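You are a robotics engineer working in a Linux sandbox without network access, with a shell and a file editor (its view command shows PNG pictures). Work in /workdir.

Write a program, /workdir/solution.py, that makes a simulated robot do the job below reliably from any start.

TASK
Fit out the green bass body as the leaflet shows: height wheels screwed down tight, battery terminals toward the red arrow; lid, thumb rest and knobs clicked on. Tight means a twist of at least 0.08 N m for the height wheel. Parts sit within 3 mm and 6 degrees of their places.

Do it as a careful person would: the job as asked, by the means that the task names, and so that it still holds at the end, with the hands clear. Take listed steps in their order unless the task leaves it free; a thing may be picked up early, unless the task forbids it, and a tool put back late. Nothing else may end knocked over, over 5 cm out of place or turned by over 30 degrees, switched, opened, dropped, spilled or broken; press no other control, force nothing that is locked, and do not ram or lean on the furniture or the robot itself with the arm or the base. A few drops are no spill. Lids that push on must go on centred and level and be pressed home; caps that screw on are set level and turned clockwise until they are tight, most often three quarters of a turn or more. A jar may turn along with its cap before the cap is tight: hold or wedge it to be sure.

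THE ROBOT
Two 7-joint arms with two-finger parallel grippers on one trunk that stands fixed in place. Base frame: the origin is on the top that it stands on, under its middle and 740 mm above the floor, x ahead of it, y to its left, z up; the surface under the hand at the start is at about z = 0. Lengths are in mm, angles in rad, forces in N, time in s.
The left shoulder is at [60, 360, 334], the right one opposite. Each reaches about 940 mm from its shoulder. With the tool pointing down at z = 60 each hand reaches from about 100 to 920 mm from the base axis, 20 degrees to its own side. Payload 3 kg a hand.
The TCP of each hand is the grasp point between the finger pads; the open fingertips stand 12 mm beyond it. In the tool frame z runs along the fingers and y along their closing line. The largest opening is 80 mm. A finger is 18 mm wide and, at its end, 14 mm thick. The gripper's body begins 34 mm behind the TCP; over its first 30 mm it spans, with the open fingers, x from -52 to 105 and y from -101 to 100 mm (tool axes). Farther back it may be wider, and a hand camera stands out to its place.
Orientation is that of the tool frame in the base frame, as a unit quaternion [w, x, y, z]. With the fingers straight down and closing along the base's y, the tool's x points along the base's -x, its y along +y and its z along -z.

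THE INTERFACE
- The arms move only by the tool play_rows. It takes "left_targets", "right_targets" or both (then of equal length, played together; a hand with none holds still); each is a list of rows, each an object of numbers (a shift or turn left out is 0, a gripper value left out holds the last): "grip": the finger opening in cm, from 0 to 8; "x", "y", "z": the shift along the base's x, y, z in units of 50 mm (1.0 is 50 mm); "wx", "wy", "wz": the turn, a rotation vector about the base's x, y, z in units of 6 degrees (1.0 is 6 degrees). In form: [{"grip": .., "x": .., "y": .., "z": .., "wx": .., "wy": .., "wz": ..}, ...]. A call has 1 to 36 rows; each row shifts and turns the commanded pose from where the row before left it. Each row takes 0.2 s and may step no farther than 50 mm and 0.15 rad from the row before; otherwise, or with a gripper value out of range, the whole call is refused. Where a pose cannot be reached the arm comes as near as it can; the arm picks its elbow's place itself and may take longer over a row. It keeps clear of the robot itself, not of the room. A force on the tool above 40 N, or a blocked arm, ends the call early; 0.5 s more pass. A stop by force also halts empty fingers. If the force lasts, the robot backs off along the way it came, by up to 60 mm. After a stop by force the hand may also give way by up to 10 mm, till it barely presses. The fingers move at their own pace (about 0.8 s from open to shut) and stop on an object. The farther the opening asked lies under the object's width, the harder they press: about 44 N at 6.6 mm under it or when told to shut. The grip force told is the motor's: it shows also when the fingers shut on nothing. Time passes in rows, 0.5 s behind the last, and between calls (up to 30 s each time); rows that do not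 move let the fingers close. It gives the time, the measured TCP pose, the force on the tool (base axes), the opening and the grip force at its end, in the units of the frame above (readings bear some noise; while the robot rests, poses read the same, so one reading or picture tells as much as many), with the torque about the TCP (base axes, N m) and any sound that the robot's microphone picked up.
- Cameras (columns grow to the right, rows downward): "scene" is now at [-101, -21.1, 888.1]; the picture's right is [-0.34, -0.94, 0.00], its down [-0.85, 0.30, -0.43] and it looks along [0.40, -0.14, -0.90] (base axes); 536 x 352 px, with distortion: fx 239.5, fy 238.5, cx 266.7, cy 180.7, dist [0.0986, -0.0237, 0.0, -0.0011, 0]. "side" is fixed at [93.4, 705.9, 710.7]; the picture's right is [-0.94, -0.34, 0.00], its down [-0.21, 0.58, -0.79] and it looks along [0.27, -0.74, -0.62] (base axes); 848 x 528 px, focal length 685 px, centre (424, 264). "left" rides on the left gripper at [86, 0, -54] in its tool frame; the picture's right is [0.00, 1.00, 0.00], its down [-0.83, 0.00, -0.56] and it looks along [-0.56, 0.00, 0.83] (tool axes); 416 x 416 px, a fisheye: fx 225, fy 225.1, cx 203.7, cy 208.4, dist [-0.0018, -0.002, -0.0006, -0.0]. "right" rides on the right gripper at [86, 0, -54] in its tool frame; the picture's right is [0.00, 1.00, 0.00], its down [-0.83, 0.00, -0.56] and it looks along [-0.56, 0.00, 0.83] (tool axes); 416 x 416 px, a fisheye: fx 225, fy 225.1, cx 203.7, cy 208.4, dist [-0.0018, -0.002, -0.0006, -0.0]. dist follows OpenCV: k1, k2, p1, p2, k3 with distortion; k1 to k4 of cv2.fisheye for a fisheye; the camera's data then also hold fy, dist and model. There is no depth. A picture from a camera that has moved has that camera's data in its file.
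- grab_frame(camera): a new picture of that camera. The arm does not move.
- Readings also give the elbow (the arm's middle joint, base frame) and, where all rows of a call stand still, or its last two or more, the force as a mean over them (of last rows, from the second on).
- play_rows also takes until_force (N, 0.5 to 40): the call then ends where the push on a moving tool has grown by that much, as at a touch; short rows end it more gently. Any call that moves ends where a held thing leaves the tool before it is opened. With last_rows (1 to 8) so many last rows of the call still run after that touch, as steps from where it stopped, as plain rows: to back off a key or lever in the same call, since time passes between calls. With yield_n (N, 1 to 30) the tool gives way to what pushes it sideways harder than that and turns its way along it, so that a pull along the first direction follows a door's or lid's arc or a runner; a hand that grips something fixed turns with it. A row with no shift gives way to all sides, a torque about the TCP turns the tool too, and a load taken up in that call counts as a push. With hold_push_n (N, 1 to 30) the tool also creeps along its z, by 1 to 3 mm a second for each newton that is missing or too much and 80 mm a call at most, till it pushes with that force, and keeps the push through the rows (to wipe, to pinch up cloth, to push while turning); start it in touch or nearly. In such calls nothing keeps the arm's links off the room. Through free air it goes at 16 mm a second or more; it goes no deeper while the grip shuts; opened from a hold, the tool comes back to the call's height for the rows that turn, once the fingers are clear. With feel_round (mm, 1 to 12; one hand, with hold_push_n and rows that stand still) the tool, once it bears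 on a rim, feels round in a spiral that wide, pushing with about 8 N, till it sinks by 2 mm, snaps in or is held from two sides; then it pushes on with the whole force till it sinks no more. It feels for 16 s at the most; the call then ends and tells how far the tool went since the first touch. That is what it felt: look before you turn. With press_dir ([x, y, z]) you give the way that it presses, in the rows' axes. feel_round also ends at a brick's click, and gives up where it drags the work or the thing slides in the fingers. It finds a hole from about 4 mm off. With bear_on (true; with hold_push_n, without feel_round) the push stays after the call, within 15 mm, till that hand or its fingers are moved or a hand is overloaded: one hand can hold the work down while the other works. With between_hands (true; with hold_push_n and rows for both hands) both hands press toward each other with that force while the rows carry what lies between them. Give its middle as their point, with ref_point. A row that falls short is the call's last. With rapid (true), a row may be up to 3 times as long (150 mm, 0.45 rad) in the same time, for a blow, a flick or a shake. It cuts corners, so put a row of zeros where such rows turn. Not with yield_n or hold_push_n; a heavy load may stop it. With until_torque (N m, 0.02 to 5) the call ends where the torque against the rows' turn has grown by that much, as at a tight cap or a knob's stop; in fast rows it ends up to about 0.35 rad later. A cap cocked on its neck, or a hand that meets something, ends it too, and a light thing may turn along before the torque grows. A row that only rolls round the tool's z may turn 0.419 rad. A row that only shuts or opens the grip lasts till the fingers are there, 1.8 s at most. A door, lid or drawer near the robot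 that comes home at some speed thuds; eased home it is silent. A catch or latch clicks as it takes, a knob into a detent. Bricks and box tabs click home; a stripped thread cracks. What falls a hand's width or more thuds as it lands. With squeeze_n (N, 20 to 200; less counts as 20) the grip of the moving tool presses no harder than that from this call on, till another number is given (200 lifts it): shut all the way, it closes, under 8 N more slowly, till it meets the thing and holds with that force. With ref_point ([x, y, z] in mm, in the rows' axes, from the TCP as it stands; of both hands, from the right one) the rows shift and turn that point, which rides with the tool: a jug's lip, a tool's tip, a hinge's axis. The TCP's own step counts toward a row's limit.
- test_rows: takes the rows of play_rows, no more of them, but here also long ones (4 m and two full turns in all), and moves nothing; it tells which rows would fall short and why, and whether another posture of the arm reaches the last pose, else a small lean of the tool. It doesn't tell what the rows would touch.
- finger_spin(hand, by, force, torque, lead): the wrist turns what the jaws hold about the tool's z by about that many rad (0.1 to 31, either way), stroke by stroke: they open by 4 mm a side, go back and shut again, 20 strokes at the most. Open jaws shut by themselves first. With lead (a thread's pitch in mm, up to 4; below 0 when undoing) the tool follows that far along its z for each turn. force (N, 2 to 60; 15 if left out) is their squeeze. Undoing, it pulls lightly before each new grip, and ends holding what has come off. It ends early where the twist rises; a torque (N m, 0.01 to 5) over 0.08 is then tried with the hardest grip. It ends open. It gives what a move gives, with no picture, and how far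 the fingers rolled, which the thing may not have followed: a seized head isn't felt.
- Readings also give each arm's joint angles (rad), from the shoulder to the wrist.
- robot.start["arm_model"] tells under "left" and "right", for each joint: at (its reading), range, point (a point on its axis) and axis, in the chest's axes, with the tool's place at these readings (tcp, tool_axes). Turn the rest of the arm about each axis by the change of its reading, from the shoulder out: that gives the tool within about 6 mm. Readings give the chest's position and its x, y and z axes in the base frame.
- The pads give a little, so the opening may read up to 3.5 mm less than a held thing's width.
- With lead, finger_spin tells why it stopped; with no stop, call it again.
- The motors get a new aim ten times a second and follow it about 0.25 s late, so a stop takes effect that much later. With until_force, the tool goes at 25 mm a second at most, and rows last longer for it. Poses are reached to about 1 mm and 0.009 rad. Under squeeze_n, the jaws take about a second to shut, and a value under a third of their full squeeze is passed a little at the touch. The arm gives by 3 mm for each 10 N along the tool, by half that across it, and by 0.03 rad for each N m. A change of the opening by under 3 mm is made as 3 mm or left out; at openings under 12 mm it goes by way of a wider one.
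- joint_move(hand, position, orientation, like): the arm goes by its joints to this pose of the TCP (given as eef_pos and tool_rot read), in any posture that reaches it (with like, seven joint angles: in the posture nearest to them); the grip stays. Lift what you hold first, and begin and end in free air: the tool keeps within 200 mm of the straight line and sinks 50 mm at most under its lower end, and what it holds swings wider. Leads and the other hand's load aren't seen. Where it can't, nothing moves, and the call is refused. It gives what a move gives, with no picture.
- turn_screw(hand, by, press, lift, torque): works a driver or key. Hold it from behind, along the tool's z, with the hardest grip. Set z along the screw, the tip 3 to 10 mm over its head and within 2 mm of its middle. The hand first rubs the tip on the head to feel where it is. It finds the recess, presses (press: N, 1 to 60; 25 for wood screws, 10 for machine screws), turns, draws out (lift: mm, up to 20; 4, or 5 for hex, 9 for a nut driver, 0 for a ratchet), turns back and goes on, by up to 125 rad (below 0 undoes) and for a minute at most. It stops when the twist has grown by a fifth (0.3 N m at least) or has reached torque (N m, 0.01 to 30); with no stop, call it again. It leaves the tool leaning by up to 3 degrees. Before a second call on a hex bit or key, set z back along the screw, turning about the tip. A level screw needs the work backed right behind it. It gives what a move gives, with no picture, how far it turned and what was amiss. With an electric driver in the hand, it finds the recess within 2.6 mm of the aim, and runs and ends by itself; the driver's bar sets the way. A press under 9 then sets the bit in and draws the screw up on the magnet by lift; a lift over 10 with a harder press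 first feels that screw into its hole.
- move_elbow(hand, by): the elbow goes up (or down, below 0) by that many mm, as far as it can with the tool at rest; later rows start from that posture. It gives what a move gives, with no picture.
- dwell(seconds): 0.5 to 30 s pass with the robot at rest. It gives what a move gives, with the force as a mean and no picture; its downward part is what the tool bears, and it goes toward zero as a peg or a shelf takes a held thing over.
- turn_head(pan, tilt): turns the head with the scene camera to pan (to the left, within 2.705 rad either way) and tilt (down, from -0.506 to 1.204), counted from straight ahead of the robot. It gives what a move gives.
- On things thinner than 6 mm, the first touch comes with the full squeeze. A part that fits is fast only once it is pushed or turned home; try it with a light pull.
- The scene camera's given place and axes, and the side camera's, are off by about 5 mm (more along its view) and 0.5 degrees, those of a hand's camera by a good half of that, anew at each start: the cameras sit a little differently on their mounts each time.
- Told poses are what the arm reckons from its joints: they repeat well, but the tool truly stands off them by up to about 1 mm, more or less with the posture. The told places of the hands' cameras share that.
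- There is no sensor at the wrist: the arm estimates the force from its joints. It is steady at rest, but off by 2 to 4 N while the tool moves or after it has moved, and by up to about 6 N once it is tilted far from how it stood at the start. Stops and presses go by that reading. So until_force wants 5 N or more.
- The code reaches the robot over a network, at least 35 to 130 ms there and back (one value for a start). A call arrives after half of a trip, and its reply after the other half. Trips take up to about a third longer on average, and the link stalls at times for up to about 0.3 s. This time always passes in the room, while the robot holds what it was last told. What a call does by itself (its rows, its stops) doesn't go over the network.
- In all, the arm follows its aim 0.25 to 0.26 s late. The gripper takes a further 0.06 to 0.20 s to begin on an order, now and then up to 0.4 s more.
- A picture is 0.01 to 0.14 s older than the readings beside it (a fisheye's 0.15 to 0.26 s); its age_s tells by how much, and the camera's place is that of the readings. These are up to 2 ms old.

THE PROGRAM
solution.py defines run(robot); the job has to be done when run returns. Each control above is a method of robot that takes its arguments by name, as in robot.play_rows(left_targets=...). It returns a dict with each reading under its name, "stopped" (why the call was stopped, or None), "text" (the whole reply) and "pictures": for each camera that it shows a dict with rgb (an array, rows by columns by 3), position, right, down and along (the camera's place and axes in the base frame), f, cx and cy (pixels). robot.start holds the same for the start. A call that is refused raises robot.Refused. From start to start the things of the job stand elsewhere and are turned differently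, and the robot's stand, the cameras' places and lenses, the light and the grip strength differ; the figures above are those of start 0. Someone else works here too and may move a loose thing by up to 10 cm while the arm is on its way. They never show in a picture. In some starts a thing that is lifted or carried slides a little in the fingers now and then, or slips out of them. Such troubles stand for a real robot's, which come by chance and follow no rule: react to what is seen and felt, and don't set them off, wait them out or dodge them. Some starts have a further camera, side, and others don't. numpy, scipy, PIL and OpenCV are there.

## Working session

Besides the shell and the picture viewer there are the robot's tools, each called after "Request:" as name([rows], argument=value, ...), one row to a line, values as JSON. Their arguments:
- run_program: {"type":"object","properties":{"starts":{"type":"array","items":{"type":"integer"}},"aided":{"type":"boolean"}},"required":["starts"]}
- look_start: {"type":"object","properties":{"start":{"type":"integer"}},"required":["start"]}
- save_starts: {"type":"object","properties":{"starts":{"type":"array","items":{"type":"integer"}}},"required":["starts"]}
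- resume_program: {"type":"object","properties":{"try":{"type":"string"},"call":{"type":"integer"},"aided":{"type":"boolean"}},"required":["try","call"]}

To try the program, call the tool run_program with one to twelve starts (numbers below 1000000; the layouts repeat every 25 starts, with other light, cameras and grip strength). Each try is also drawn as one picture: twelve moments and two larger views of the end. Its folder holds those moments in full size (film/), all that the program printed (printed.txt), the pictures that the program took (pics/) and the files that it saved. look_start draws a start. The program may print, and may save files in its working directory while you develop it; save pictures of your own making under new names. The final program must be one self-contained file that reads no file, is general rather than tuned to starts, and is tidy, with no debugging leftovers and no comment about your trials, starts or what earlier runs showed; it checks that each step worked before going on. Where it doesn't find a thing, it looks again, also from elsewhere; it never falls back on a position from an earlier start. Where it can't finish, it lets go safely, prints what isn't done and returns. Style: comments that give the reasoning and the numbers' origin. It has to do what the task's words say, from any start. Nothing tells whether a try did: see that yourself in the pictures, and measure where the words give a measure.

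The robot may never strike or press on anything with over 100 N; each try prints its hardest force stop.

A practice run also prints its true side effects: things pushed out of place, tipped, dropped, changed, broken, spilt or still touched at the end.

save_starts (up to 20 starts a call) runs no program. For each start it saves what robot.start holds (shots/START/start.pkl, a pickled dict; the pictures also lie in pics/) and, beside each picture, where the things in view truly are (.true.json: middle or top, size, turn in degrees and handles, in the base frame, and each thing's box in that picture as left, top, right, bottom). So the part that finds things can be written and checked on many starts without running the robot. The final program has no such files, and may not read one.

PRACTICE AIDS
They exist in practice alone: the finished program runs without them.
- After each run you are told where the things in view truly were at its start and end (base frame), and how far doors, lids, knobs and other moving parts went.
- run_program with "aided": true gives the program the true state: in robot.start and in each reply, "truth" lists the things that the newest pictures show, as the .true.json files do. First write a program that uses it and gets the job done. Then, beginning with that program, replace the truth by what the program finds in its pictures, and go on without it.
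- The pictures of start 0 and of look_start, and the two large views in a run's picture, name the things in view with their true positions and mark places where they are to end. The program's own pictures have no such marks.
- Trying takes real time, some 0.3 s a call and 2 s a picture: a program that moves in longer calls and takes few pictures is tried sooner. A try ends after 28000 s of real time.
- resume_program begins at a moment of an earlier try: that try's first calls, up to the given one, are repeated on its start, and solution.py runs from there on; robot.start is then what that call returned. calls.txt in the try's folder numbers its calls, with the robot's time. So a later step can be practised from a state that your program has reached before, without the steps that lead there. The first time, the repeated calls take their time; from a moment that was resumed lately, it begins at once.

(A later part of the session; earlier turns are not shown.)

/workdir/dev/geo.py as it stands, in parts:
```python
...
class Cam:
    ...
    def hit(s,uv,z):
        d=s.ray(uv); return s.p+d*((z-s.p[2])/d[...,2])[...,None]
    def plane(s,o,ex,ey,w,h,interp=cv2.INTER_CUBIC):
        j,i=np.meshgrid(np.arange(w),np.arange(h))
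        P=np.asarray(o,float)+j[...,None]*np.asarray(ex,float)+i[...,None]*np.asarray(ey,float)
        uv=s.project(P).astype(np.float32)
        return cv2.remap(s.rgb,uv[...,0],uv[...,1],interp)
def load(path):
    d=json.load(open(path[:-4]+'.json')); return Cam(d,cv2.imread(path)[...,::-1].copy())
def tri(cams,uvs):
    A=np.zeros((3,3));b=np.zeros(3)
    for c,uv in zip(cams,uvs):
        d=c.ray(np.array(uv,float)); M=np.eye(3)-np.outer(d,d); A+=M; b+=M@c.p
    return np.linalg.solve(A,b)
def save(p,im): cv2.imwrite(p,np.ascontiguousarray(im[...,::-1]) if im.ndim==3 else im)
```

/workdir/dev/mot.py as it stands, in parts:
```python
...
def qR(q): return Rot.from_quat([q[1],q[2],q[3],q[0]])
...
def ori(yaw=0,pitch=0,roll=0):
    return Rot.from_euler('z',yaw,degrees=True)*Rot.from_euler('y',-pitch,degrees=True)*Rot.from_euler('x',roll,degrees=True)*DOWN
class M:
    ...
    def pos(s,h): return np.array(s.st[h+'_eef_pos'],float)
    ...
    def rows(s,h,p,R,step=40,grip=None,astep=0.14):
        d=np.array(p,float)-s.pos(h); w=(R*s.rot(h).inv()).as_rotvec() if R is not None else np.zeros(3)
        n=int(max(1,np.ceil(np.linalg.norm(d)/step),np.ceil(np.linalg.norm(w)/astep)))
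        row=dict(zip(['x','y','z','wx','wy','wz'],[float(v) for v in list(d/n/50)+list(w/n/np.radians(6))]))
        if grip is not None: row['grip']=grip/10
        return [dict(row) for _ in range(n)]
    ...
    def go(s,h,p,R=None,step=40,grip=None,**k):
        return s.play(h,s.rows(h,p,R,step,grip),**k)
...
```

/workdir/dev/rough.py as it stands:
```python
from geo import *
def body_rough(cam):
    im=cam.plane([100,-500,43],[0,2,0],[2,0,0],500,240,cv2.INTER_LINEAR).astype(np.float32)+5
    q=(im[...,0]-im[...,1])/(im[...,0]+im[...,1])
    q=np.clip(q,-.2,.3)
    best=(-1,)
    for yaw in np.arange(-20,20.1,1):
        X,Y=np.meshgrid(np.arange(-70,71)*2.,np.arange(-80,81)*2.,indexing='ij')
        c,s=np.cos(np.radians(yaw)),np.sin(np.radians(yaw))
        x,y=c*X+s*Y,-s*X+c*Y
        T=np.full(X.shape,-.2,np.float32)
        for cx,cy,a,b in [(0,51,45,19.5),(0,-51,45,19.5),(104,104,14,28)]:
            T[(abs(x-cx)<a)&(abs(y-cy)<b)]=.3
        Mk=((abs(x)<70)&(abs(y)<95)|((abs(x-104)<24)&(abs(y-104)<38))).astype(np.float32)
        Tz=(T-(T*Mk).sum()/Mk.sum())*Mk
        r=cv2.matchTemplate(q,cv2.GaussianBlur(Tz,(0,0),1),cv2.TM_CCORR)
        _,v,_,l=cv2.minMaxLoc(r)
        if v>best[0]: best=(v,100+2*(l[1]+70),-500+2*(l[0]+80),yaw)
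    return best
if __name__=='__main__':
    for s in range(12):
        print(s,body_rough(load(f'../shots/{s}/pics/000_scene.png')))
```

View /tmp/a.png

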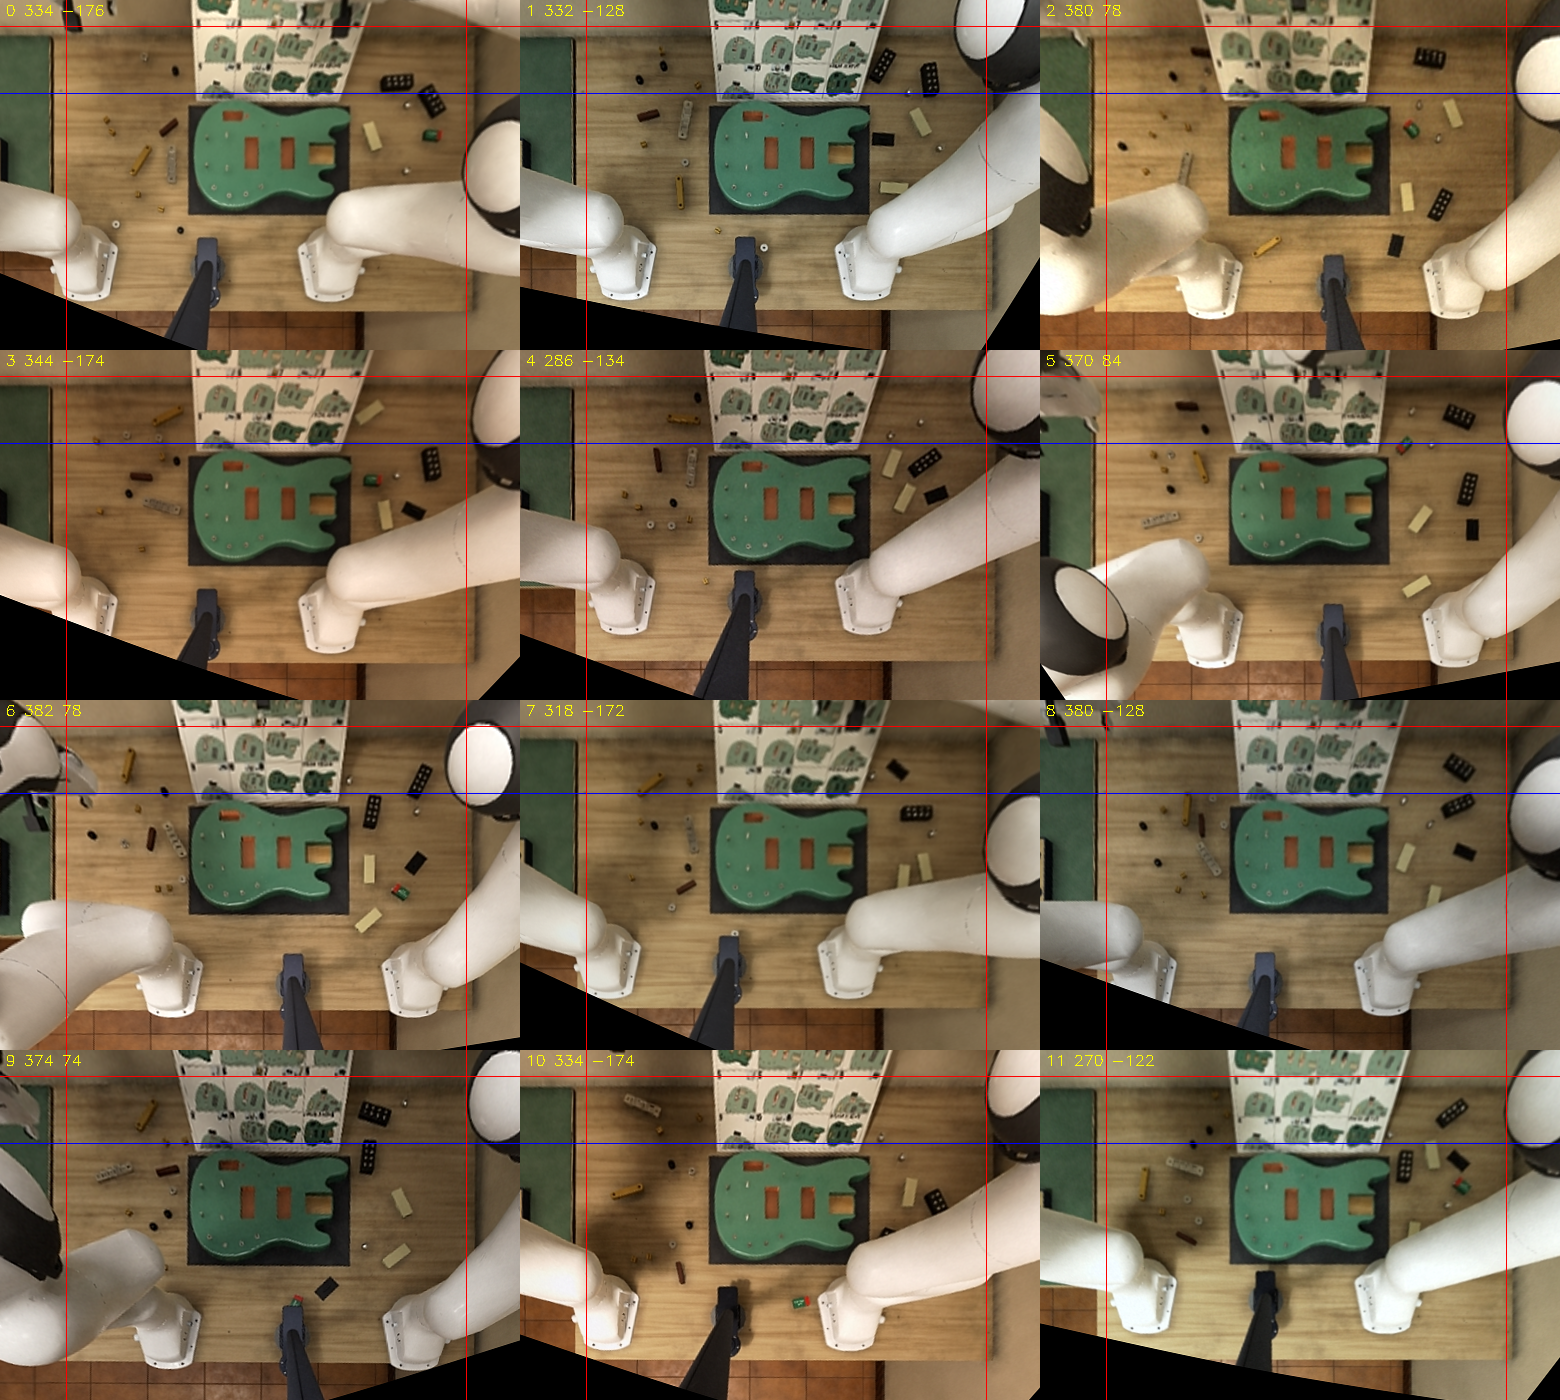

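```bash
cd /workdir/dev; cat > kin.py <<'E'
import numpy as np
SHOULDER={'left':np.array([60.,360,334]),'right':np.array([60.,-360,334])}
MIRROR={'left':np.array([-1.,1,-1,1,-1,1,-1]),'right':np.ones(7)}
QMIN=np.array([-2.862,-1.728,-2.862,.105,-2.862,-.576,-3.648]); QMAX=np.array([2.862,1.728,2.862,3.037,2.862,3.124,2.077])
UP,FORE,ELB,OFF,DROP=316.,384.,82.5,88.,207.
def dot(a,b): return (a*b).sum(-1)
def unit(a): return a/np.maximum(np.linalg.norm(a,axis=-1,keepdims=True),1e-9)
def spin(v,axis,ang):
    c,s=np.cos(ang)[...,None],np.sin(ang)[...,None]
    return v*c+np.cross(axis,v)*s+axis*dot(axis,v)[...,None]*(1-c)
def angle(a,b,axis): return np.arctan2(dot(np.cross(a,b),axis),dot(a,b))
def fk(h,q):
    q=np.asarray(q,float)*MIRROR[h]; q=np.moveaxis(q,-1,0)
    Z=np.broadcast_to([0.,0,1],q[0].shape+(3,))
    a2=np.stack([-np.sin(q[0]),np.cos(q[0]),0*q[0]],-1)
    up=spin(Z,a2,q[1]); a4=spin(a2,up,q[2]); fore=spin(up,a4,q[3]); a6=spin(a4,fore,q[4])
    tz=spin(fore,a6,np.pi-(np.pi-q[5])) 
    out=np.cross(tz,a6)
    tx=spin(-out,tz,q[6]); ty=np.cross(tz,tx)
    S=SHOULDER[h]+0*Z; E=S+UP*up+ELB*np.cross(a4,up); W=E-ELB*np.cross(a4,fore)+FORE*fore
    F=W+OFF*out; T=F+DROP*tz
    return dict(S=S,E=E,W=W,F=F,T=T,up=up,fore=fore,a2=a2,a4=a4,a6=a6,R=np.stack([tx,ty,tz],-1))
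def ik(h,T,R,n=72):
    tx,ty,tz=R.T
    q7=np.linspace(-np.pi,np.pi,n,endpoint=False)
    out=spin(np.broadcast_to(-tx,(n,3)),tz,-q7); a6=np.cross(out,tz)
    W=T-DROP*tz-OFF*out; d=W-SHOULDER[h]; L=np.linalg.norm(d,axis=-1); d=d/L[:,None]
    lu,lf=np.hypot(UP,ELB),np.hypot(FORE,ELB)
    with np.errstate(invalid='ignore',divide='ignore'):
        inner=np.arccos((lu*lu+lf*lf-L*L)/(2*lu*lf))
        q4=np.pi-inner+np.arctan(ELB/UP)+np.arctan(ELB/FORE)
        beta=np.arccos((lf*lf+L*L-lu*lu)/(2*lf*L))+np.arctan(ELB/FORE)
        e1=np.cross(a6,d); m=np.linalg.norm(e1,axis=-1); e1=e1/m[:,None]; e2=np.cross(d,e1)*m[:,None]
        e2=np.cross(e1,a6)
        phi=np.arccos(np.cos(beta)/m)
        sols=[]
        for sg in (1,-1):
            fore=e2*np.cos(phi)[:,None]+sg*e1*np.sin(phi)[:,None]
            a4=unit(np.cross(d,fore)); up=spin(fore,a4,-q4)
            q5=angle(a4,a6,fore); q6=angle(fore,tz,a6)
            for s2 in (1,-1):
                q1=np.arctan2(s2*up[:,1],s2*up[:,0]); q2=s2*np.arccos(np.clip(up[:,2],-1,1))
                a2=np.stack([-np.sin(q1),np.cos(q1),0*q1],-1)
                sols.append(np.stack([q1,q2,angle(a2,a4,up),q4,q5,q6,q7],-1))
        q=np.concatenate(sols)*MIRROR[h]
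        q[:,6]-=2*np.pi*(q[:,6]>QMAX[6])
        return q[((q>QMIN)&(q<QMAX)).all(1)]
if __name__=='__main__':
    import pickle
    from mot import qR
    np.set_printoptions(precision=3,suppress=True,linewidth=150)
    for s in (1,2):
        for h,tag,st,p in pickle.load(open(f'../runs/005_start{s}/log.pkl','rb'))[::4]:
            q=np.array(st[h+'_joint angles']); f=fk(h,q); R=qR(st[h+'_tool_rot']).as_matrix()
            Q=ik(h,np.array(st[h+'_eef_pos']),R,720)
            print(h,f['T']-st[h+'_eef_pos'],f['E']-st[h+'_elbow'],abs(f['R']-R).max().round(3),len(Q),abs(Q-q).max(1).min().round(3) if len(Q) else 0, abs(fk(h,Q)['T']-st[h+'_eef_pos']).max().round(2) if len(Q) else 0)
E
python3 kin.py
```

```text
right [-0.35  -0.356 -0.393] [ 0.175  0.041 -0.417] 0.001 388 0.001 0.0
right [-0.113 -0.047 -0.424] [-0.096  0.263 -0.231] 0.001 373 0.015 0.0
right [-0.587  0.749 -0.099] [0.229 0.273 0.187] 0.004 334 0.002 0.0
right [-0.078  0.259  0.122] [-0.257 -0.122 -0.25 ] 0.0 417 0.008 0.0
right [-0.298  0.394  0.092] [-0.494 -0.207 -0.364] 0.003 415 0.006 0.0
right [-0.527  0.058 -0.083] [-0.621 -0.101  0.331] 0.003 368 0.012 0.0
right [-0.346  0.296 -0.028] [ 0.344 -0.269 -0.465] 0.001 447 0.007 0.0
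left [-0.191 -0.014  0.217] [-0.143 -0.37   0.503] 0.002 404 0.007 0.0
left [-0.437 -0.027 -0.273] [-0.27  -0.186  0.1  ] 0.001 292 0.005 0.0
left [-0.06  -0.377  0.168] [ 0.537 -0.072  0.258] 0.002 594 0.009 0.0
left [-0.22   0.299 -0.426] [ 0.007  0.615 -0.537] 0.002 356 0.007 0.0
left [0.217 0.046 0.167] [0.126 0.2   0.218] 0.001 497 0.004 0.0
left [-0.326 -0.046 -0.328] [0.162 0.244 0.245] 0.002 335 0.124 0.0
left [ 0.032 -0.051  0.007] [ 0.291  0.045 -0.247] 0.0 404 0.121 0.0
```

```bash
cd /workdir; cat >> dev/mot.py <<'E'
from kin import ik,fk,QMIN,QMAX
def best(h,p,R):
    Q=ik(h,np.array(p,float),R.as_matrix(),360)
    if not len(Q): return None
    mg=np.minimum(Q-QMIN,QMAX-Q)
    c=Q[:,2]**2+.2*Q[:,4]**2+(np.maximum(0,.12-mg)**2).sum(1)*200+.05*Q[:,0]**2
    return Q[c.argmin()]
def jm(m,h,p,R,q=None):
    if q is None: q=best(h,p,R)
    if q is None: print('no ik',p); return False
    x=R.as_quat(); t=m.st['time_s']; q0=np.array(m.st[h+'_joint angles'])
    try:
        m.st=m.r.joint_move(hand=h,position=[float(v) for v in p],orientation=[float(x[3]),float(x[0]),float(x[1]),float(x[2])],like=[float(v) for v in q])
    except m.r.Refused as e:
        print('refused',p,q.round(2),e); return False
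    print(h,'dt',round(m.st['time_s']-t,1),'dq',abs(q-q0).max().round(2),'err',(m.pos(h)-p).round(1),q.round(2),(np.array(m.st[h+'_joint angles'])-q).round(2),m.st['stopped'])
    return True
def aim(c,t,roll=0):
    """tool pose whose camera at c looks at t"""
    d=np.array(t,float)-c; yaw=np.degrees(np.arctan2(d[1],d[0])); el=np.degrees(np.arctan2(np.hypot(d[0],d[1]),-d[2]))
    R=ori(yaw,el-20); return np.array(c)-R.apply([86,0,-54]),R
E
cat > solution.py <<'E'
import sys,os,time,pickle
sys.path.insert(0,'/workdir/dev')
import numpy as np
from mot import *
from rough import *
np.set_printoptions(suppress=True,linewidth=150)
def run(robot):
    m=M(robot); log=[]
    def pic(h,tag):
        r=m.pic(h); log.append((h,tag,{k:v for k,v in m.st.items() if k!='pictures'},r['pictures'][h]))
    jm(m,'right',[420,-300,330],ori()); print(m.st['text'])
    for c,t in [([450,480,220],[640,290,100]),([620,520,250],[640,290,100]),([400,330,250],[620,290,120])]:
        p,R=aim(np.array(c,float),t)
        if jm(m,'left',p,R): pic('left','leaflet')
    jm(m,'left',[420,450,300],ori())
    # look at the post and the other base
    for c,t in [([330,230,260],[0,0,100]),([250,300,300],[0,0,200])]:
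        p,R=aim(np.array(c,float),t)
        if jm(m,'left',p,R): pic('left','post')
    jm(m,'left',[420,330,300],ori())
    # gripper seen from the other hand
    jm(m,'right',[400,-120,200],ori(0))
    for c in ([400,160,290],[300,130,330]):
        p,R=aim(np.array(c,float),[400,-120,230])
        if jm(m,'left',p,R): pic('left','grip')
    p,R=aim(np.array([400,160,290.]),[400,-120,230]); jm(m,'left',p,R)
    jm(m,'right',[400,-120,200],ori(90)); pic('left','grip')
    jm(m,'left',[420,450,300],ori())
    for c,t in [([450,-330,250],[640,-150,100]),([560,-330,200],[760,-540,0])]:
        p,R=aim(np.array(c,float),t)
        if jm(m,'right',p,R): pic('right','leaflet')
    # walls by touch
    jm(m,'right',[450,-380,200],ori(0),)
    s=m.go('right',[450,-430,200],ori(0))
    s=m.go('right',[450,-470,200],ori(0),step=1.5,until_force=6); print('side wall',s['right_eef_pos'],s['right_wrist_force'])
    m.go('right',[450,-380,200],ori(0))
    jm(m,'right',[600,-330,200],ori(90),)
    s=m.go('right',[640,-330,200],ori(90))
    s=m.go('right',[720,-330,200],ori(90),step=1.5,until_force=6); print('back wall',s['right_eef_pos'],s['right_wrist_force'])
    m.go('right',[600,-330,200],ori(90))
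    jm(m,'right',[400,-330,200],ori(0))
    # flipped wrist near the base
    for r in (240,200,170,150,130):
        for yaw in (180,90):
            p=np.array([60+r,-360,70.])
            if jm(m,'right',p,ori(yaw)):
                print(robot.test_rows(right_targets=m.rows('right',p-[0,0,56],ori(yaw),step=10))['text'])
    pickle.dump(log,open('log.pkl','wb'))
E
```

```text
(no output)
```

Request:
run_program(starts=[2])

```text
start 2: the program ran to its end; ended at 82 s after 48 calls; force stops 0; side effects: none; picture: runs/006_start2/film.png
truly, at the start (base frame, mm): pickup pad middle [510.0, -354.0, 6.0], turned 111.0 degrees; soapbar pickup middle [240.0, -315.0, 10.0], turned 63.0 degrees; pickup pad middle [264.0, -218.0, 6.0], turned -83.0 degrees; soapbar pickup middle [671.0, -286.0, 10.0], turned -10.0 degrees; bridge bar middle [346.0, 437.0, 6.0], turned 77.0 degrees; saddle middle [449.0, 531.0, 8.0], turned -124.0 degrees; saddle middle [471.0, 428.0, 8.0], turned -174.0 degrees; saddle middle [507.0, 500.0, 8.0], turned 36.0 degrees; saddle middle [341.0, 551.0, 8.0], turned -64.0 degrees; tailpiece middle [119.0, 195.0, 7.0], turned -145.0 degrees; nine-volt battery middle [466.0, -231.0, 9.0], turned 41.0 degrees; height wheel middle [640.0, 370.0, 4.0], turned 167.0 degrees; height wheel middle [588.0, 386.0, 4.0], turned 116.0 degrees; battery lid middle [123.0, -186.0, 7.0], turned -14.0 degrees; wooden thumb rest middle [691.0, 384.0, 8.0], turned 82.0 degrees; black knurled knob middle [414.0, 620.0, 9.0], turned 76.0 degrees
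truly, at the end (base frame, mm): pickup pad middle [510.0, -354.0, 6.0], turned 111.0 degrees; soapbar pickup middle [240.0, -315.0, 10.0], turned 63.0 degrees; pickup pad middle [264.0, -218.0, 6.0], turned -83.0 degrees; soapbar pickup middle [671.0, -286.0, 10.0], turned -10.0 degrees; bridge bar middle [346.0, 437.0, 6.0], turned 77.0 degrees; saddle middle [449.0, 531.0, 8.0], turned -124.0 degrees; saddle middle [471.0, 428.0, 8.0], turned -174.0 degrees; saddle middle [507.0, 500.0, 8.0], turned 36.0 degrees; saddle middle [341.0, 551.0, 8.0], turned -64.0 degrees; tailpiece middle [119.0, 195.0, 7.0], turned -145.0 degrees; nine-volt battery middle [466.0, -231.0, 9.0], turned 41.0 degrees; height wheel middle [640.0, 370.0, 4.0], turned 167.0 degrees; height wheel middle [588.0, 386.0, 4.0], turned 116.0 degrees; battery lid middle [123.0, -186.0, 7.0], turned -14.0 degrees; wooden thumb rest middle [691.0, 384.0, 8.0], turned 82.0 degrees; black knurled knob middle [621.0, 470.0, 9.0], turned 136.0 degrees
78 err [-0.4  0.1 -0.1] [-0.24 -0.51 -0.    2.67 -0.    0.99 -0.24] [ 0.    0.   -0.   -0.   -0.    0.    0.01] None
right dt 2.4 dq 1.27 err [-0.4  0.5  0.3] [ 0.35 -0.25 -0.11  2.66  1.27  0.32 -1.68] [ 0.02 -0.   -0.02  0.   -0.01 -0.    0.01] None
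right dt 5.4 dq 3.43 err [ 0.1 -0.4 -0. ] [-0.08  0.16  0.02  2.31 -1.15  0.45  1.76] [ 0.01 -0.   -0.01  0.   -0.01 -0.01  0.  ] None
right dt 3.2 dq 1.82 err [0.2 0.6 0.3] [-0.05 -0.25  0.    2.73  0.    0.66 -0.05] [ 0.01 -0.   -0.01 -0.   -0.01 -0.    0.01] None
STOP stopped in row 16 (right hand): the force on the tool changed by as much as was asked; the commanded pose now lies on the row's line, as far along as the tool got
side wall [449.9, -450.2, 198.9] [-1.1, 0.7, -0.6]
right dt 2.7 dq 1.47 err [0.2 0.1 0. ] [ 0.07  0.16 -0.02  2.24  0.    0.75 -1.52] [-0.01 -0.    0.01  0.    0.   -0.   -0.  ] None
STOP stopped in row 9 (right hand): the force on the tool changed by as much as was asked; the commanded pose now lies on the row's line, as far along as the tool got
back wall [649.6, -330.3, 200.0] [-1.9, -0.5, 0.2]
right dt 2.9 dq 1.6 err [ 0.   0.1 -0.5] [ 0.09 -0.41  0.    2.88  0.    0.67  0.09] [-0.   -0.    0.    0.    0.   -0.01 -0.  ] None
right dt 4.4 dq 2.74 err [-0.2  0.3  0.1] [ 0.38  0.23 -0.5   2.69 -2.74 -0.28 -0.51] [ 0.02 -0.   -0.04  0.01  0.04 -0.   -0.06] None
every row is in reach
right dt 2.9 dq 1.63 err [ 0.4  0.1 -0.5] [ 0.38  0.23 -0.5   2.69 -2.74 -0.28  1.06] [ 0.05  0.   -0.08  0.01  0.08 -0.   -0.1 ] None
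every row is in reach
right dt 2.9 dq 1.5 err [0.4 0.1 0.5] [ 0.43  0.15 -0.58  2.81 -2.74 -0.22 -0.54] [-0.16 -0.01  0.21 -0.01 -0.14  0.01  0.18] None
every row is in reach
refused [ 260. -360.   70.] [ 0.43  0.15 -0.58  2.81 -2.74 -0.22  1.03] it found no way there; nothing moved
right dt 8.3 dq 5.63 err [-0.5 -0.1  0.4] [-0.54  0.1   0.71  2.91  2.75 -0.17  0.56] [-0.04 -0.    0.03  0.    0.01  0.   -0.01] None
every row is in reach
refused [ 230. -360.   70.] [ 0.54  0.1  -0.71  2.91 -2.75 -0.17  1.01] it found no way there; nothing moved
refused [ 210. -360.   70.] [ 0.72  0.07 -0.92  2.97 -2.76 -0.15 -0.58] it found no way there; nothing moved
refused [ 210. -360.   70.] [ 0.72  0.07 -0.92  2.97 -2.76 -0.15  0.99] it found no way there; nothing moved
refused [ 190. -360.   70.] [ 1.2   0.04 -1.43  3.02 -2.77 -0.12 -0.59] it found no way there; nothing moved
refused [ 190. -360.   70.] [ 1.2   0.04 -1.43  3.02 -2.77 -0.12  0.98] it found no way there; nothing moved
```

```bash
cd /workdir/dev; grep -E "dt|refus|no ik" ../runs/006_start2/printed.txt | head -16; python3 -c "
import pickle
from geo import *
L=pickle.load(open('../runs/006_start2/log.pkl','rb'))
ims=[(255*(l[3]['rgb'][::-1,::-1]/255.)**.75).astype(np.uint8) for l in L]; print([l[1] for l in L])
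while len(ims)%4: ims.append(ims[0]*0)
save('/tmp/a.png',np.vstack([np.hstack(ims[i:i+4]) for i in range(0,len(ims),4)]))
"
```

```text
right dt 2.3 dq 0.88 err [0.1 0.1 0. ] [ 0.15 -0.57  0.02  2.63  0.01  1.08  0.16] [-0.01  0.    0.01 -0.    0.    0.   -0.  ] None
left_gripper_width: 80.0
right_gripper_width: 80.0
left dt 3.0 dq 1.65 err [-0.2  0.4 -0.6] [-0.28 -0.19  0.04  2.63  1.31  0.7  -2.09] [ 0.04  0.   -0.05 -0.   -0.01 -0.    0.01] None
left dt 1.8 dq 0.63 err [-0.2  0.3 -0.1] [-0.31  0.23  0.04  2.    0.69  1.16 -2.13] [-0.   -0.    0.01  0.   -0.   -0.    0.  ] None
left dt 3.9 dq 2.35 err [-0.3  0.   0.5] [ 0.2  -0.31 -0.23  2.92 -0.43 -0.18  0.23] [ 0.03 -0.   -0.    0.01  0.1  -0.01 -0.07] None
left dt 2.4 dq 1.17 err [-0.3  0.2  0.3] [-0.24 -0.51 -0.    2.67 -0.    0.99 -0.24] [ 0.01 -0.   -0.01  0.   -0.01  0.    0.  ] None
left dt 3.7 dq 2.22 err [ 0.3  0.1 -0.4] [ 0.31 -0.55 -0.01  2.78  0.63  1.52 -2.46] [ 0.03  0.   -0.02  0.   -0.01 -0.01  0.01] None
refused [190.38771666 228.46525999 340.51119163] [-0.24 -0.98  0.15  2.92  0.72  1.98 -2.46] it found no way there; nothing moved
left dt 4.2 dq 2.54 err [-0.1 -0.3 -0.1] [ 0.09 -0.55 -0.01  2.69 -0.01  1.    0.09] [-0.01  0.    0.01  0.    0.01 -0.   -0.01] None
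right dt 1.5 dq 0.46 err [-0.3  0.3 -0.1] [ 0.6  -0.17  0.02  2.65  0.01  0.66  0.61] [-0.02  0.    0.02 -0.    0.    0.   -0.  ] None
left dt 3.5 dq 2.11 err [ 0.5 -0.1  0.1] [ 0.59 -0.43 -0.1   2.68  1.33  0.84 -2.02] [-0.    0.    0.   -0.   -0.   -0.    0.01] None
left dt 2.2 dq 1.04 err [ 0.   0.2 -0.3] [ 1.18 -0.69 -0.25  2.92  0.72  0.08 -0.98] [-0.   -0.    0.   -0.   -0.01  0.01  0.01] None
left dt 2.2 dq 1.06 err [ 0.  -0.2 -0.1] [ 0.59 -0.43 -0.1   2.68  1.33  0.84 -2.02] [-0.01  0.    0.    0.    0.    0.   -0.  ] None
right dt 2.9 dq 1.57 err [-0.5  0.3 -0.3] [ 0.6  -0.17  0.02  2.65  0.01  0.66 -0.96] [ 0.03  0.   -0.03 -0.   -0.01  0.01  0.01] None
left dt 3.2 dq 1.78 err [-0.4  0.1 -0.1] [-0.24 -0.51 -0.    2.67 -0.    0.99 -0.24] [ 0.    0.   -0.   -0.   -0.    0.    0.01] None
['leaflet', 'leaflet', 'leaflet', 'post', 'grip', 'grip', 'grip', 'leaflet', 'leaflet']
```

View /tmp/a.png

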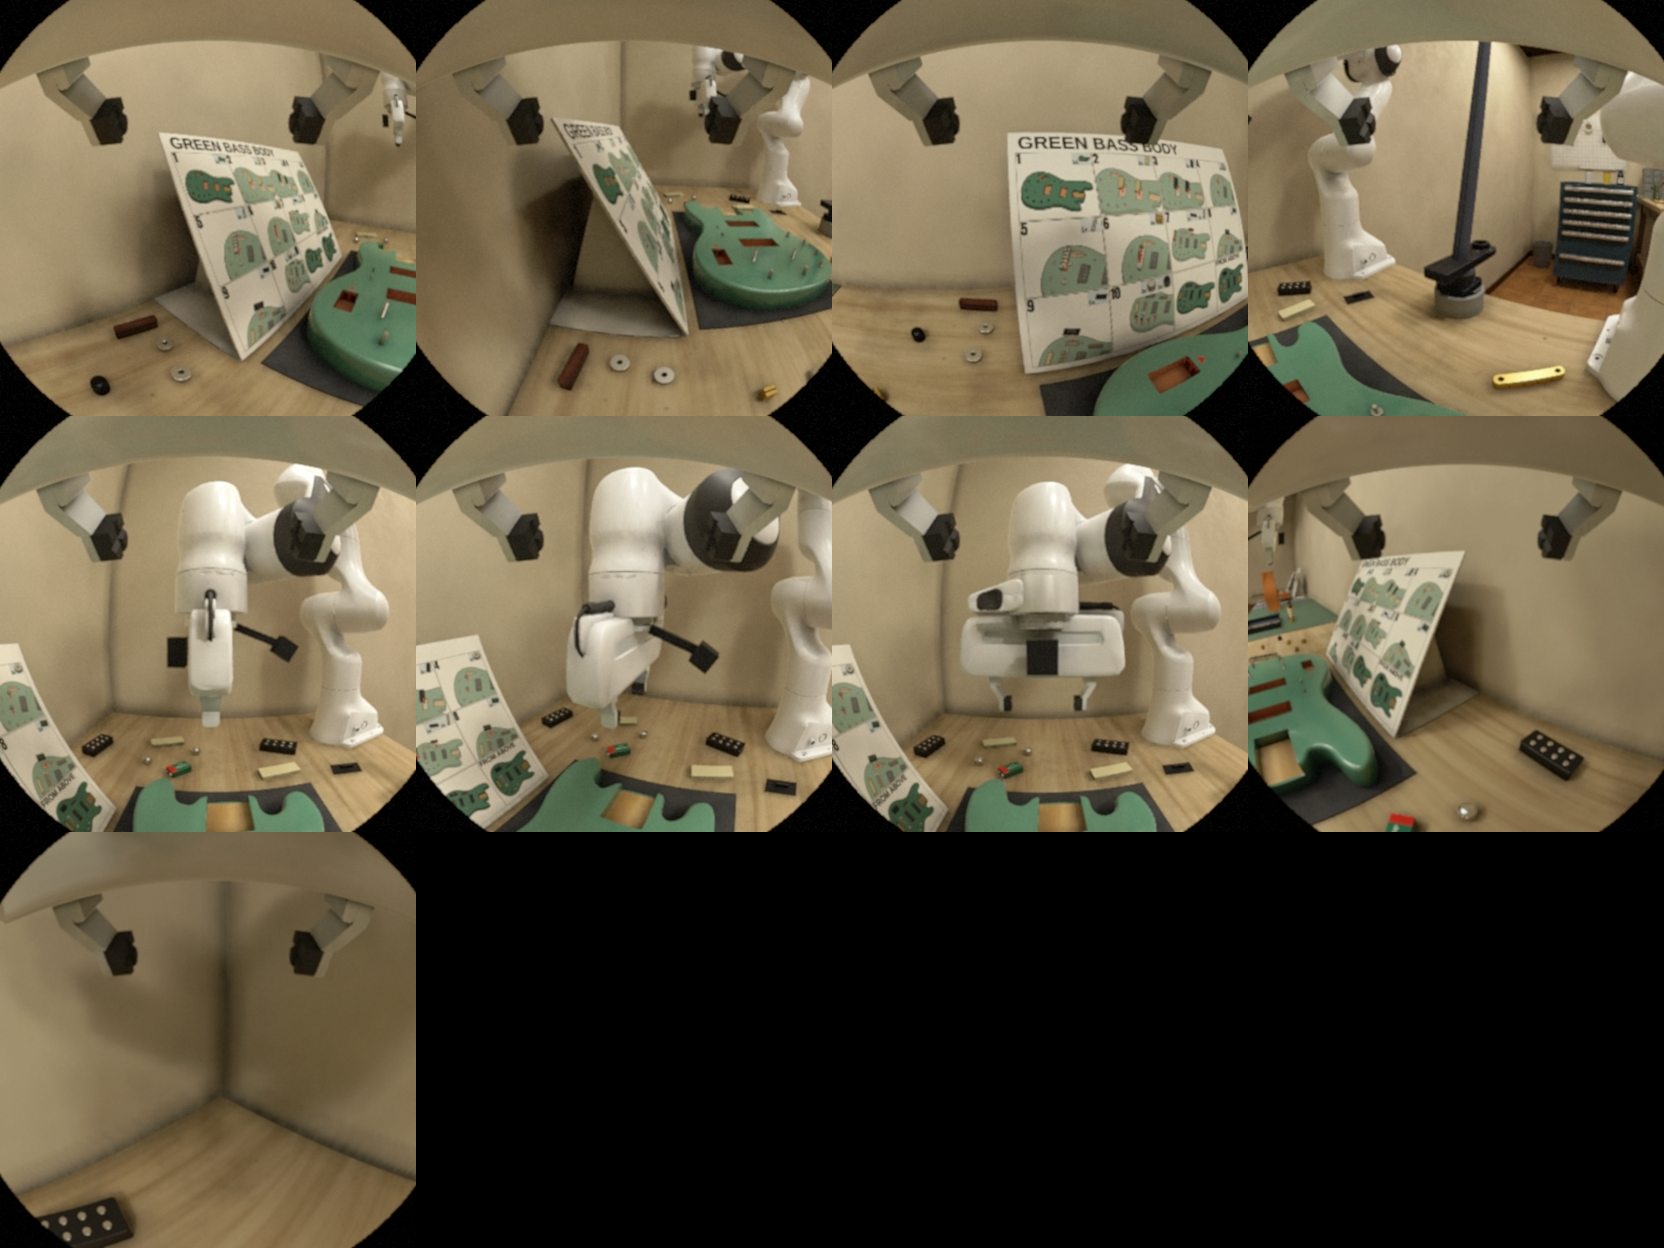

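```bash
cd /workdir/dev; cat > /tmp/m.py <<'E'
import sys; sys.path.insert(0,'/workdir/dev')
import pickle
from geo import *
from mot import qR
np.set_printoptions(precision=2,suppress=True,linewidth=150)
L=pickle.load(open('../runs/006_start2/log.pkl','rb'))
C=[Cam(l[3]) for l in L]
def uv(k,x,y): return np.array([415-(x-416*(k%4)),415-(y-416*(k//4))],float)
B=np.array([379.5,78,0])
def T(*o): return tri([C[k] for k,_,_ in o],[uv(*a) for a in o])
print('leaf top L',T((0,159,132),(1,555,119),(2,1007,132))-B)
print('leaf bot L',T((0,241,359),(1,687,333),(2,1026,373))-B)
print('base back L',T((0,156,299),(1,551,324))-B, C[1].hit(uv(1,551,324),0)-B)
print('bot R',C[7].hit(uv(7,1397,736),0)-B,'back R',C[7].hit(uv(7,1479,692),0)-B)
print('corner',C[8].hit(uv(8,222,1096),0)-B)
# mount
for s in (0,1,2,3):
    d=pickle.load(open(f'../shots/{s}/start.pkl','rb'))
    for h in ('left','right'):
        c=Cam(d['pictures'][h]); R=qR(d[h+'_tool_rot']).as_matrix()
        print(h,R.T@(c.p-d[h+'_eef_pos']),(c.R@R)[2]*100,c.fx,c.fy,c.cx,c.cy,c.dist*1000)
for s in (1,2):
    A=[]
    for h,tag,st,p in pickle.load(open(f'../runs/005_start{s}/log.pkl','rb')):
        c=Cam(p); R=qR(st[h+'_tool_rot']).as_matrix(); A.append(np.r_[R.T@(c.p-st[h+'_eef_pos']),(c.R@R)[2]*100,(c.R@R)[0]*100])
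    print(np.mean(A,0),np.std(A,0))
# ortho views of the gripper in its mid planes
def grid(im,step):
    im=im.copy()
    im[::step*5,:]=(255,0,0); im[:,::step*5]=(255,0,0)
    im[::step,::4]=(0,0,255); im[::4,::step]=(0,0,255)
    return im
p=np.array(L[4][2]['right_eef_pos'])
a=grid(C[4].plane(p+[100,0,300],[-1/2.5,0,0],[0,0,-1/2.5],750,850),25)
p=np.array(L[6][2]['right_eef_pos'])
b=grid(C[6].plane(p+[150,0,300],[-1/2.5,0,0],[0,0,-1/2.5],750,850),25)
save('/tmp/a.png',np.hstack([a,b]))
a=grid(C[3].plane([200,0,400],[-1/2.,0,0],[0,0,-1/2.],700,850),20)
b=grid(C[4].plane([260,-360,400],[-1/2.,0,0],[0,0,-1/2.],800,850),20)
save('/tmp/b.png',np.hstack([a,b]))
E
python3 /tmp/m.py
```

```text
leaf top L [323.99 246.42 267.37]
leaf bot L [177.42 243.47   3.01]
base back L [370.44 239.47  -1.55] [369.19 242.23   0.  ]
bot R [ 183.41 -170.01    0.  ] back R [ 371.85 -175.88    0.  ]
corner [ 367.07 -626.44    0.  ]
left [ 86.21  -0.13 -54.73] [-56.44  -0.16  82.55] 225.0 225.1 203.7 208.4 [-1.8 -2.  -0.6 -0. ]
right [ 87.31  -0.27 -53.73] [-56.32  -0.05  82.63] 225.0 225.1 203.7 208.4 [-1.8 -2.  -0.6 -0. ]
left [ 86.6   0.2 -54.4] [-56.31  -0.03  82.64] 225.0 225.1 203.7 208.4 [-1.8 -2.  -0.6 -0. ]
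right [ 85.8   1.1 -53.6] [-56.36   0.03  82.61] 225.0 225.1 203.7 208.4 [-1.8 -2.  -0.6 -0. ]
left [ 86.01   0.17 -54.83] [-56.28   0.08  82.66] 225.0 225.1 203.7 208.4 [-1.8 -2.  -0.6 -0. ]
right [ 85.9  -1.4 -53.8] [-56.29   0.03  82.65] 225.0 225.1 203.7 208.4 [-1.8 -2.  -0.6 -0. ]
left [ 86.8  -0.1 -55. ] [-56.4   -0.03  82.58] 225.0 225.1 203.7 208.4 [-1.8 -2.  -0.6 -0. ]
right [ 86.2   1.4 -53.4] [-56.39   0.13  82.58] 225.0 225.1 203.7 208.4 [-1.8 -2.  -0.6 -0. ]
[ 85.85   0.68 -53.69 -56.3    0.02  82.64   0.03 100.    -0.  ] [0.73 0.69 0.13 0.07 0.11 0.05 0.08 0.   0.12]
[ 86.07   0.06 -54.91 -56.21   0.11  82.71   0.21 100.     0.01] [0.24 0.24 0.15 0.07 0.06 0.05 0.06 0.   0.07]
```

View /tmp/a.png

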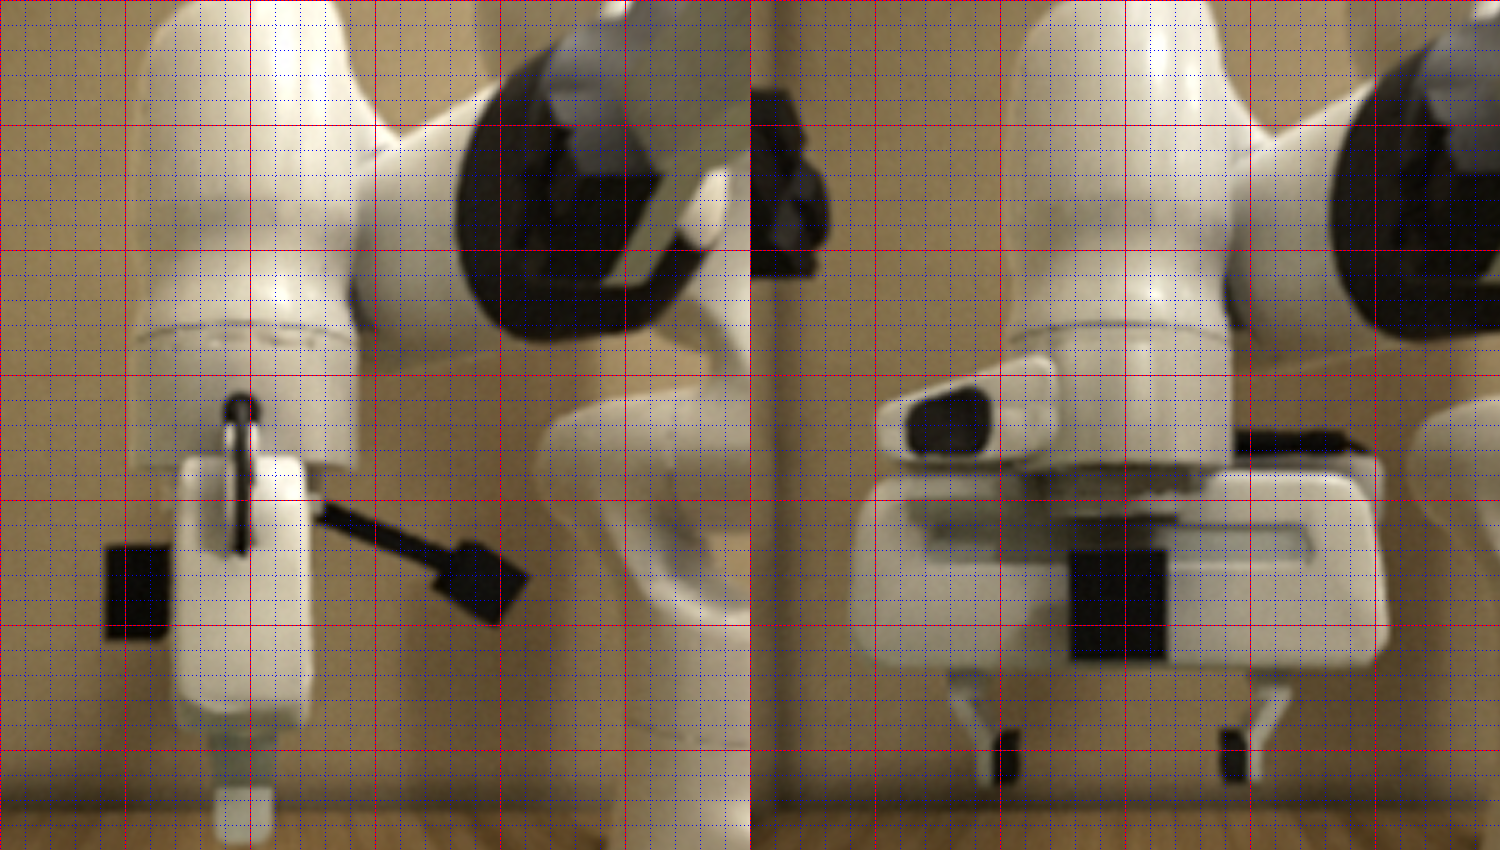

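View /tmp/b.png

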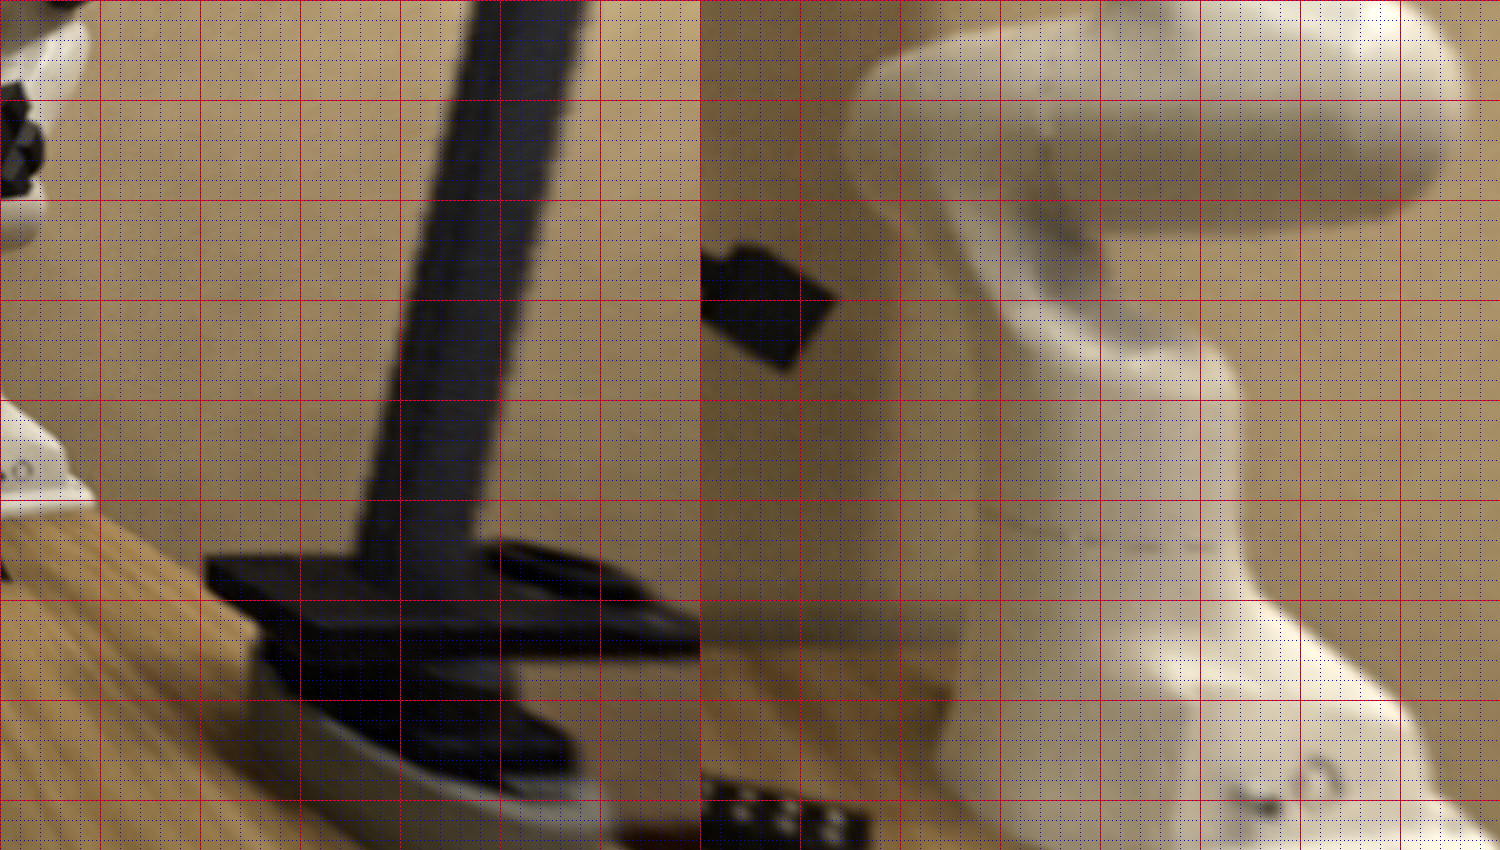

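```bash
cd /workdir/dev; cat > /tmp/m.py <<'E'
import sys; sys.path.insert(0,'/workdir/dev')
import pickle
from geo import *
from mot import qR
np.set_printoptions(precision=2,suppress=True,linewidth=150)
for f in ('005_start1','005_start2','006_start2'):
  for hh in ('left','right'):
    L=[l for l in pickle.load(open(f'../runs/{f}/log.pkl','rb')) if l[0]==hh]
    if len(L)<4: continue
    A=[];b=[];Rs=[]
    for h,tag,st,p in L:
        c=Cam(p); R=qR(st[h+'_tool_rot']).as_matrix(); Rs.append(c.R@R)
        A.append(np.c_[c.R.T,np.eye(3)]); b.append(c.p-st[h+'_eef_pos'])
    x=np.linalg.lstsq(np.vstack(A),np.concatenate(b),rcond=None)[0]
    r=(np.vstack(A)@x-np.concatenate(b)).reshape(-1,3)
    Rm=np.mean(Rs,0)
    print(f,hh,'mount',Rm.T@x[:3],'world',x[3:],'res',r.std(0)); print(Rm*100)
E
python3 /tmp/m.py
```

```text
005_start1 right mount [ 86.28   0.05 -54.14] world [ 0.78  1.   -0.45] res [0.15 0.13 0.14]
[[  0.03 100.    -0.  ]
 [-82.64   0.02 -56.3 ]
 [-56.3    0.02  82.64]]
005_start2 left mount [ 86.2    0.07 -53.93] world [0.27 0.06 0.98] res [0.16 0.15 0.15]
[[  0.21 100.     0.01]
 [-82.71   0.18 -56.21]
 [-56.21   0.11  82.71]]
006_start2 left mount [ 85.89  -0.   -54.41] world [0.3  0.04 0.33] res [0.1  0.13 0.23]
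[[  0.08 100.    -0.17]
 [-82.72  -0.03 -56.19]
 [-56.19   0.18  82.72]]
```

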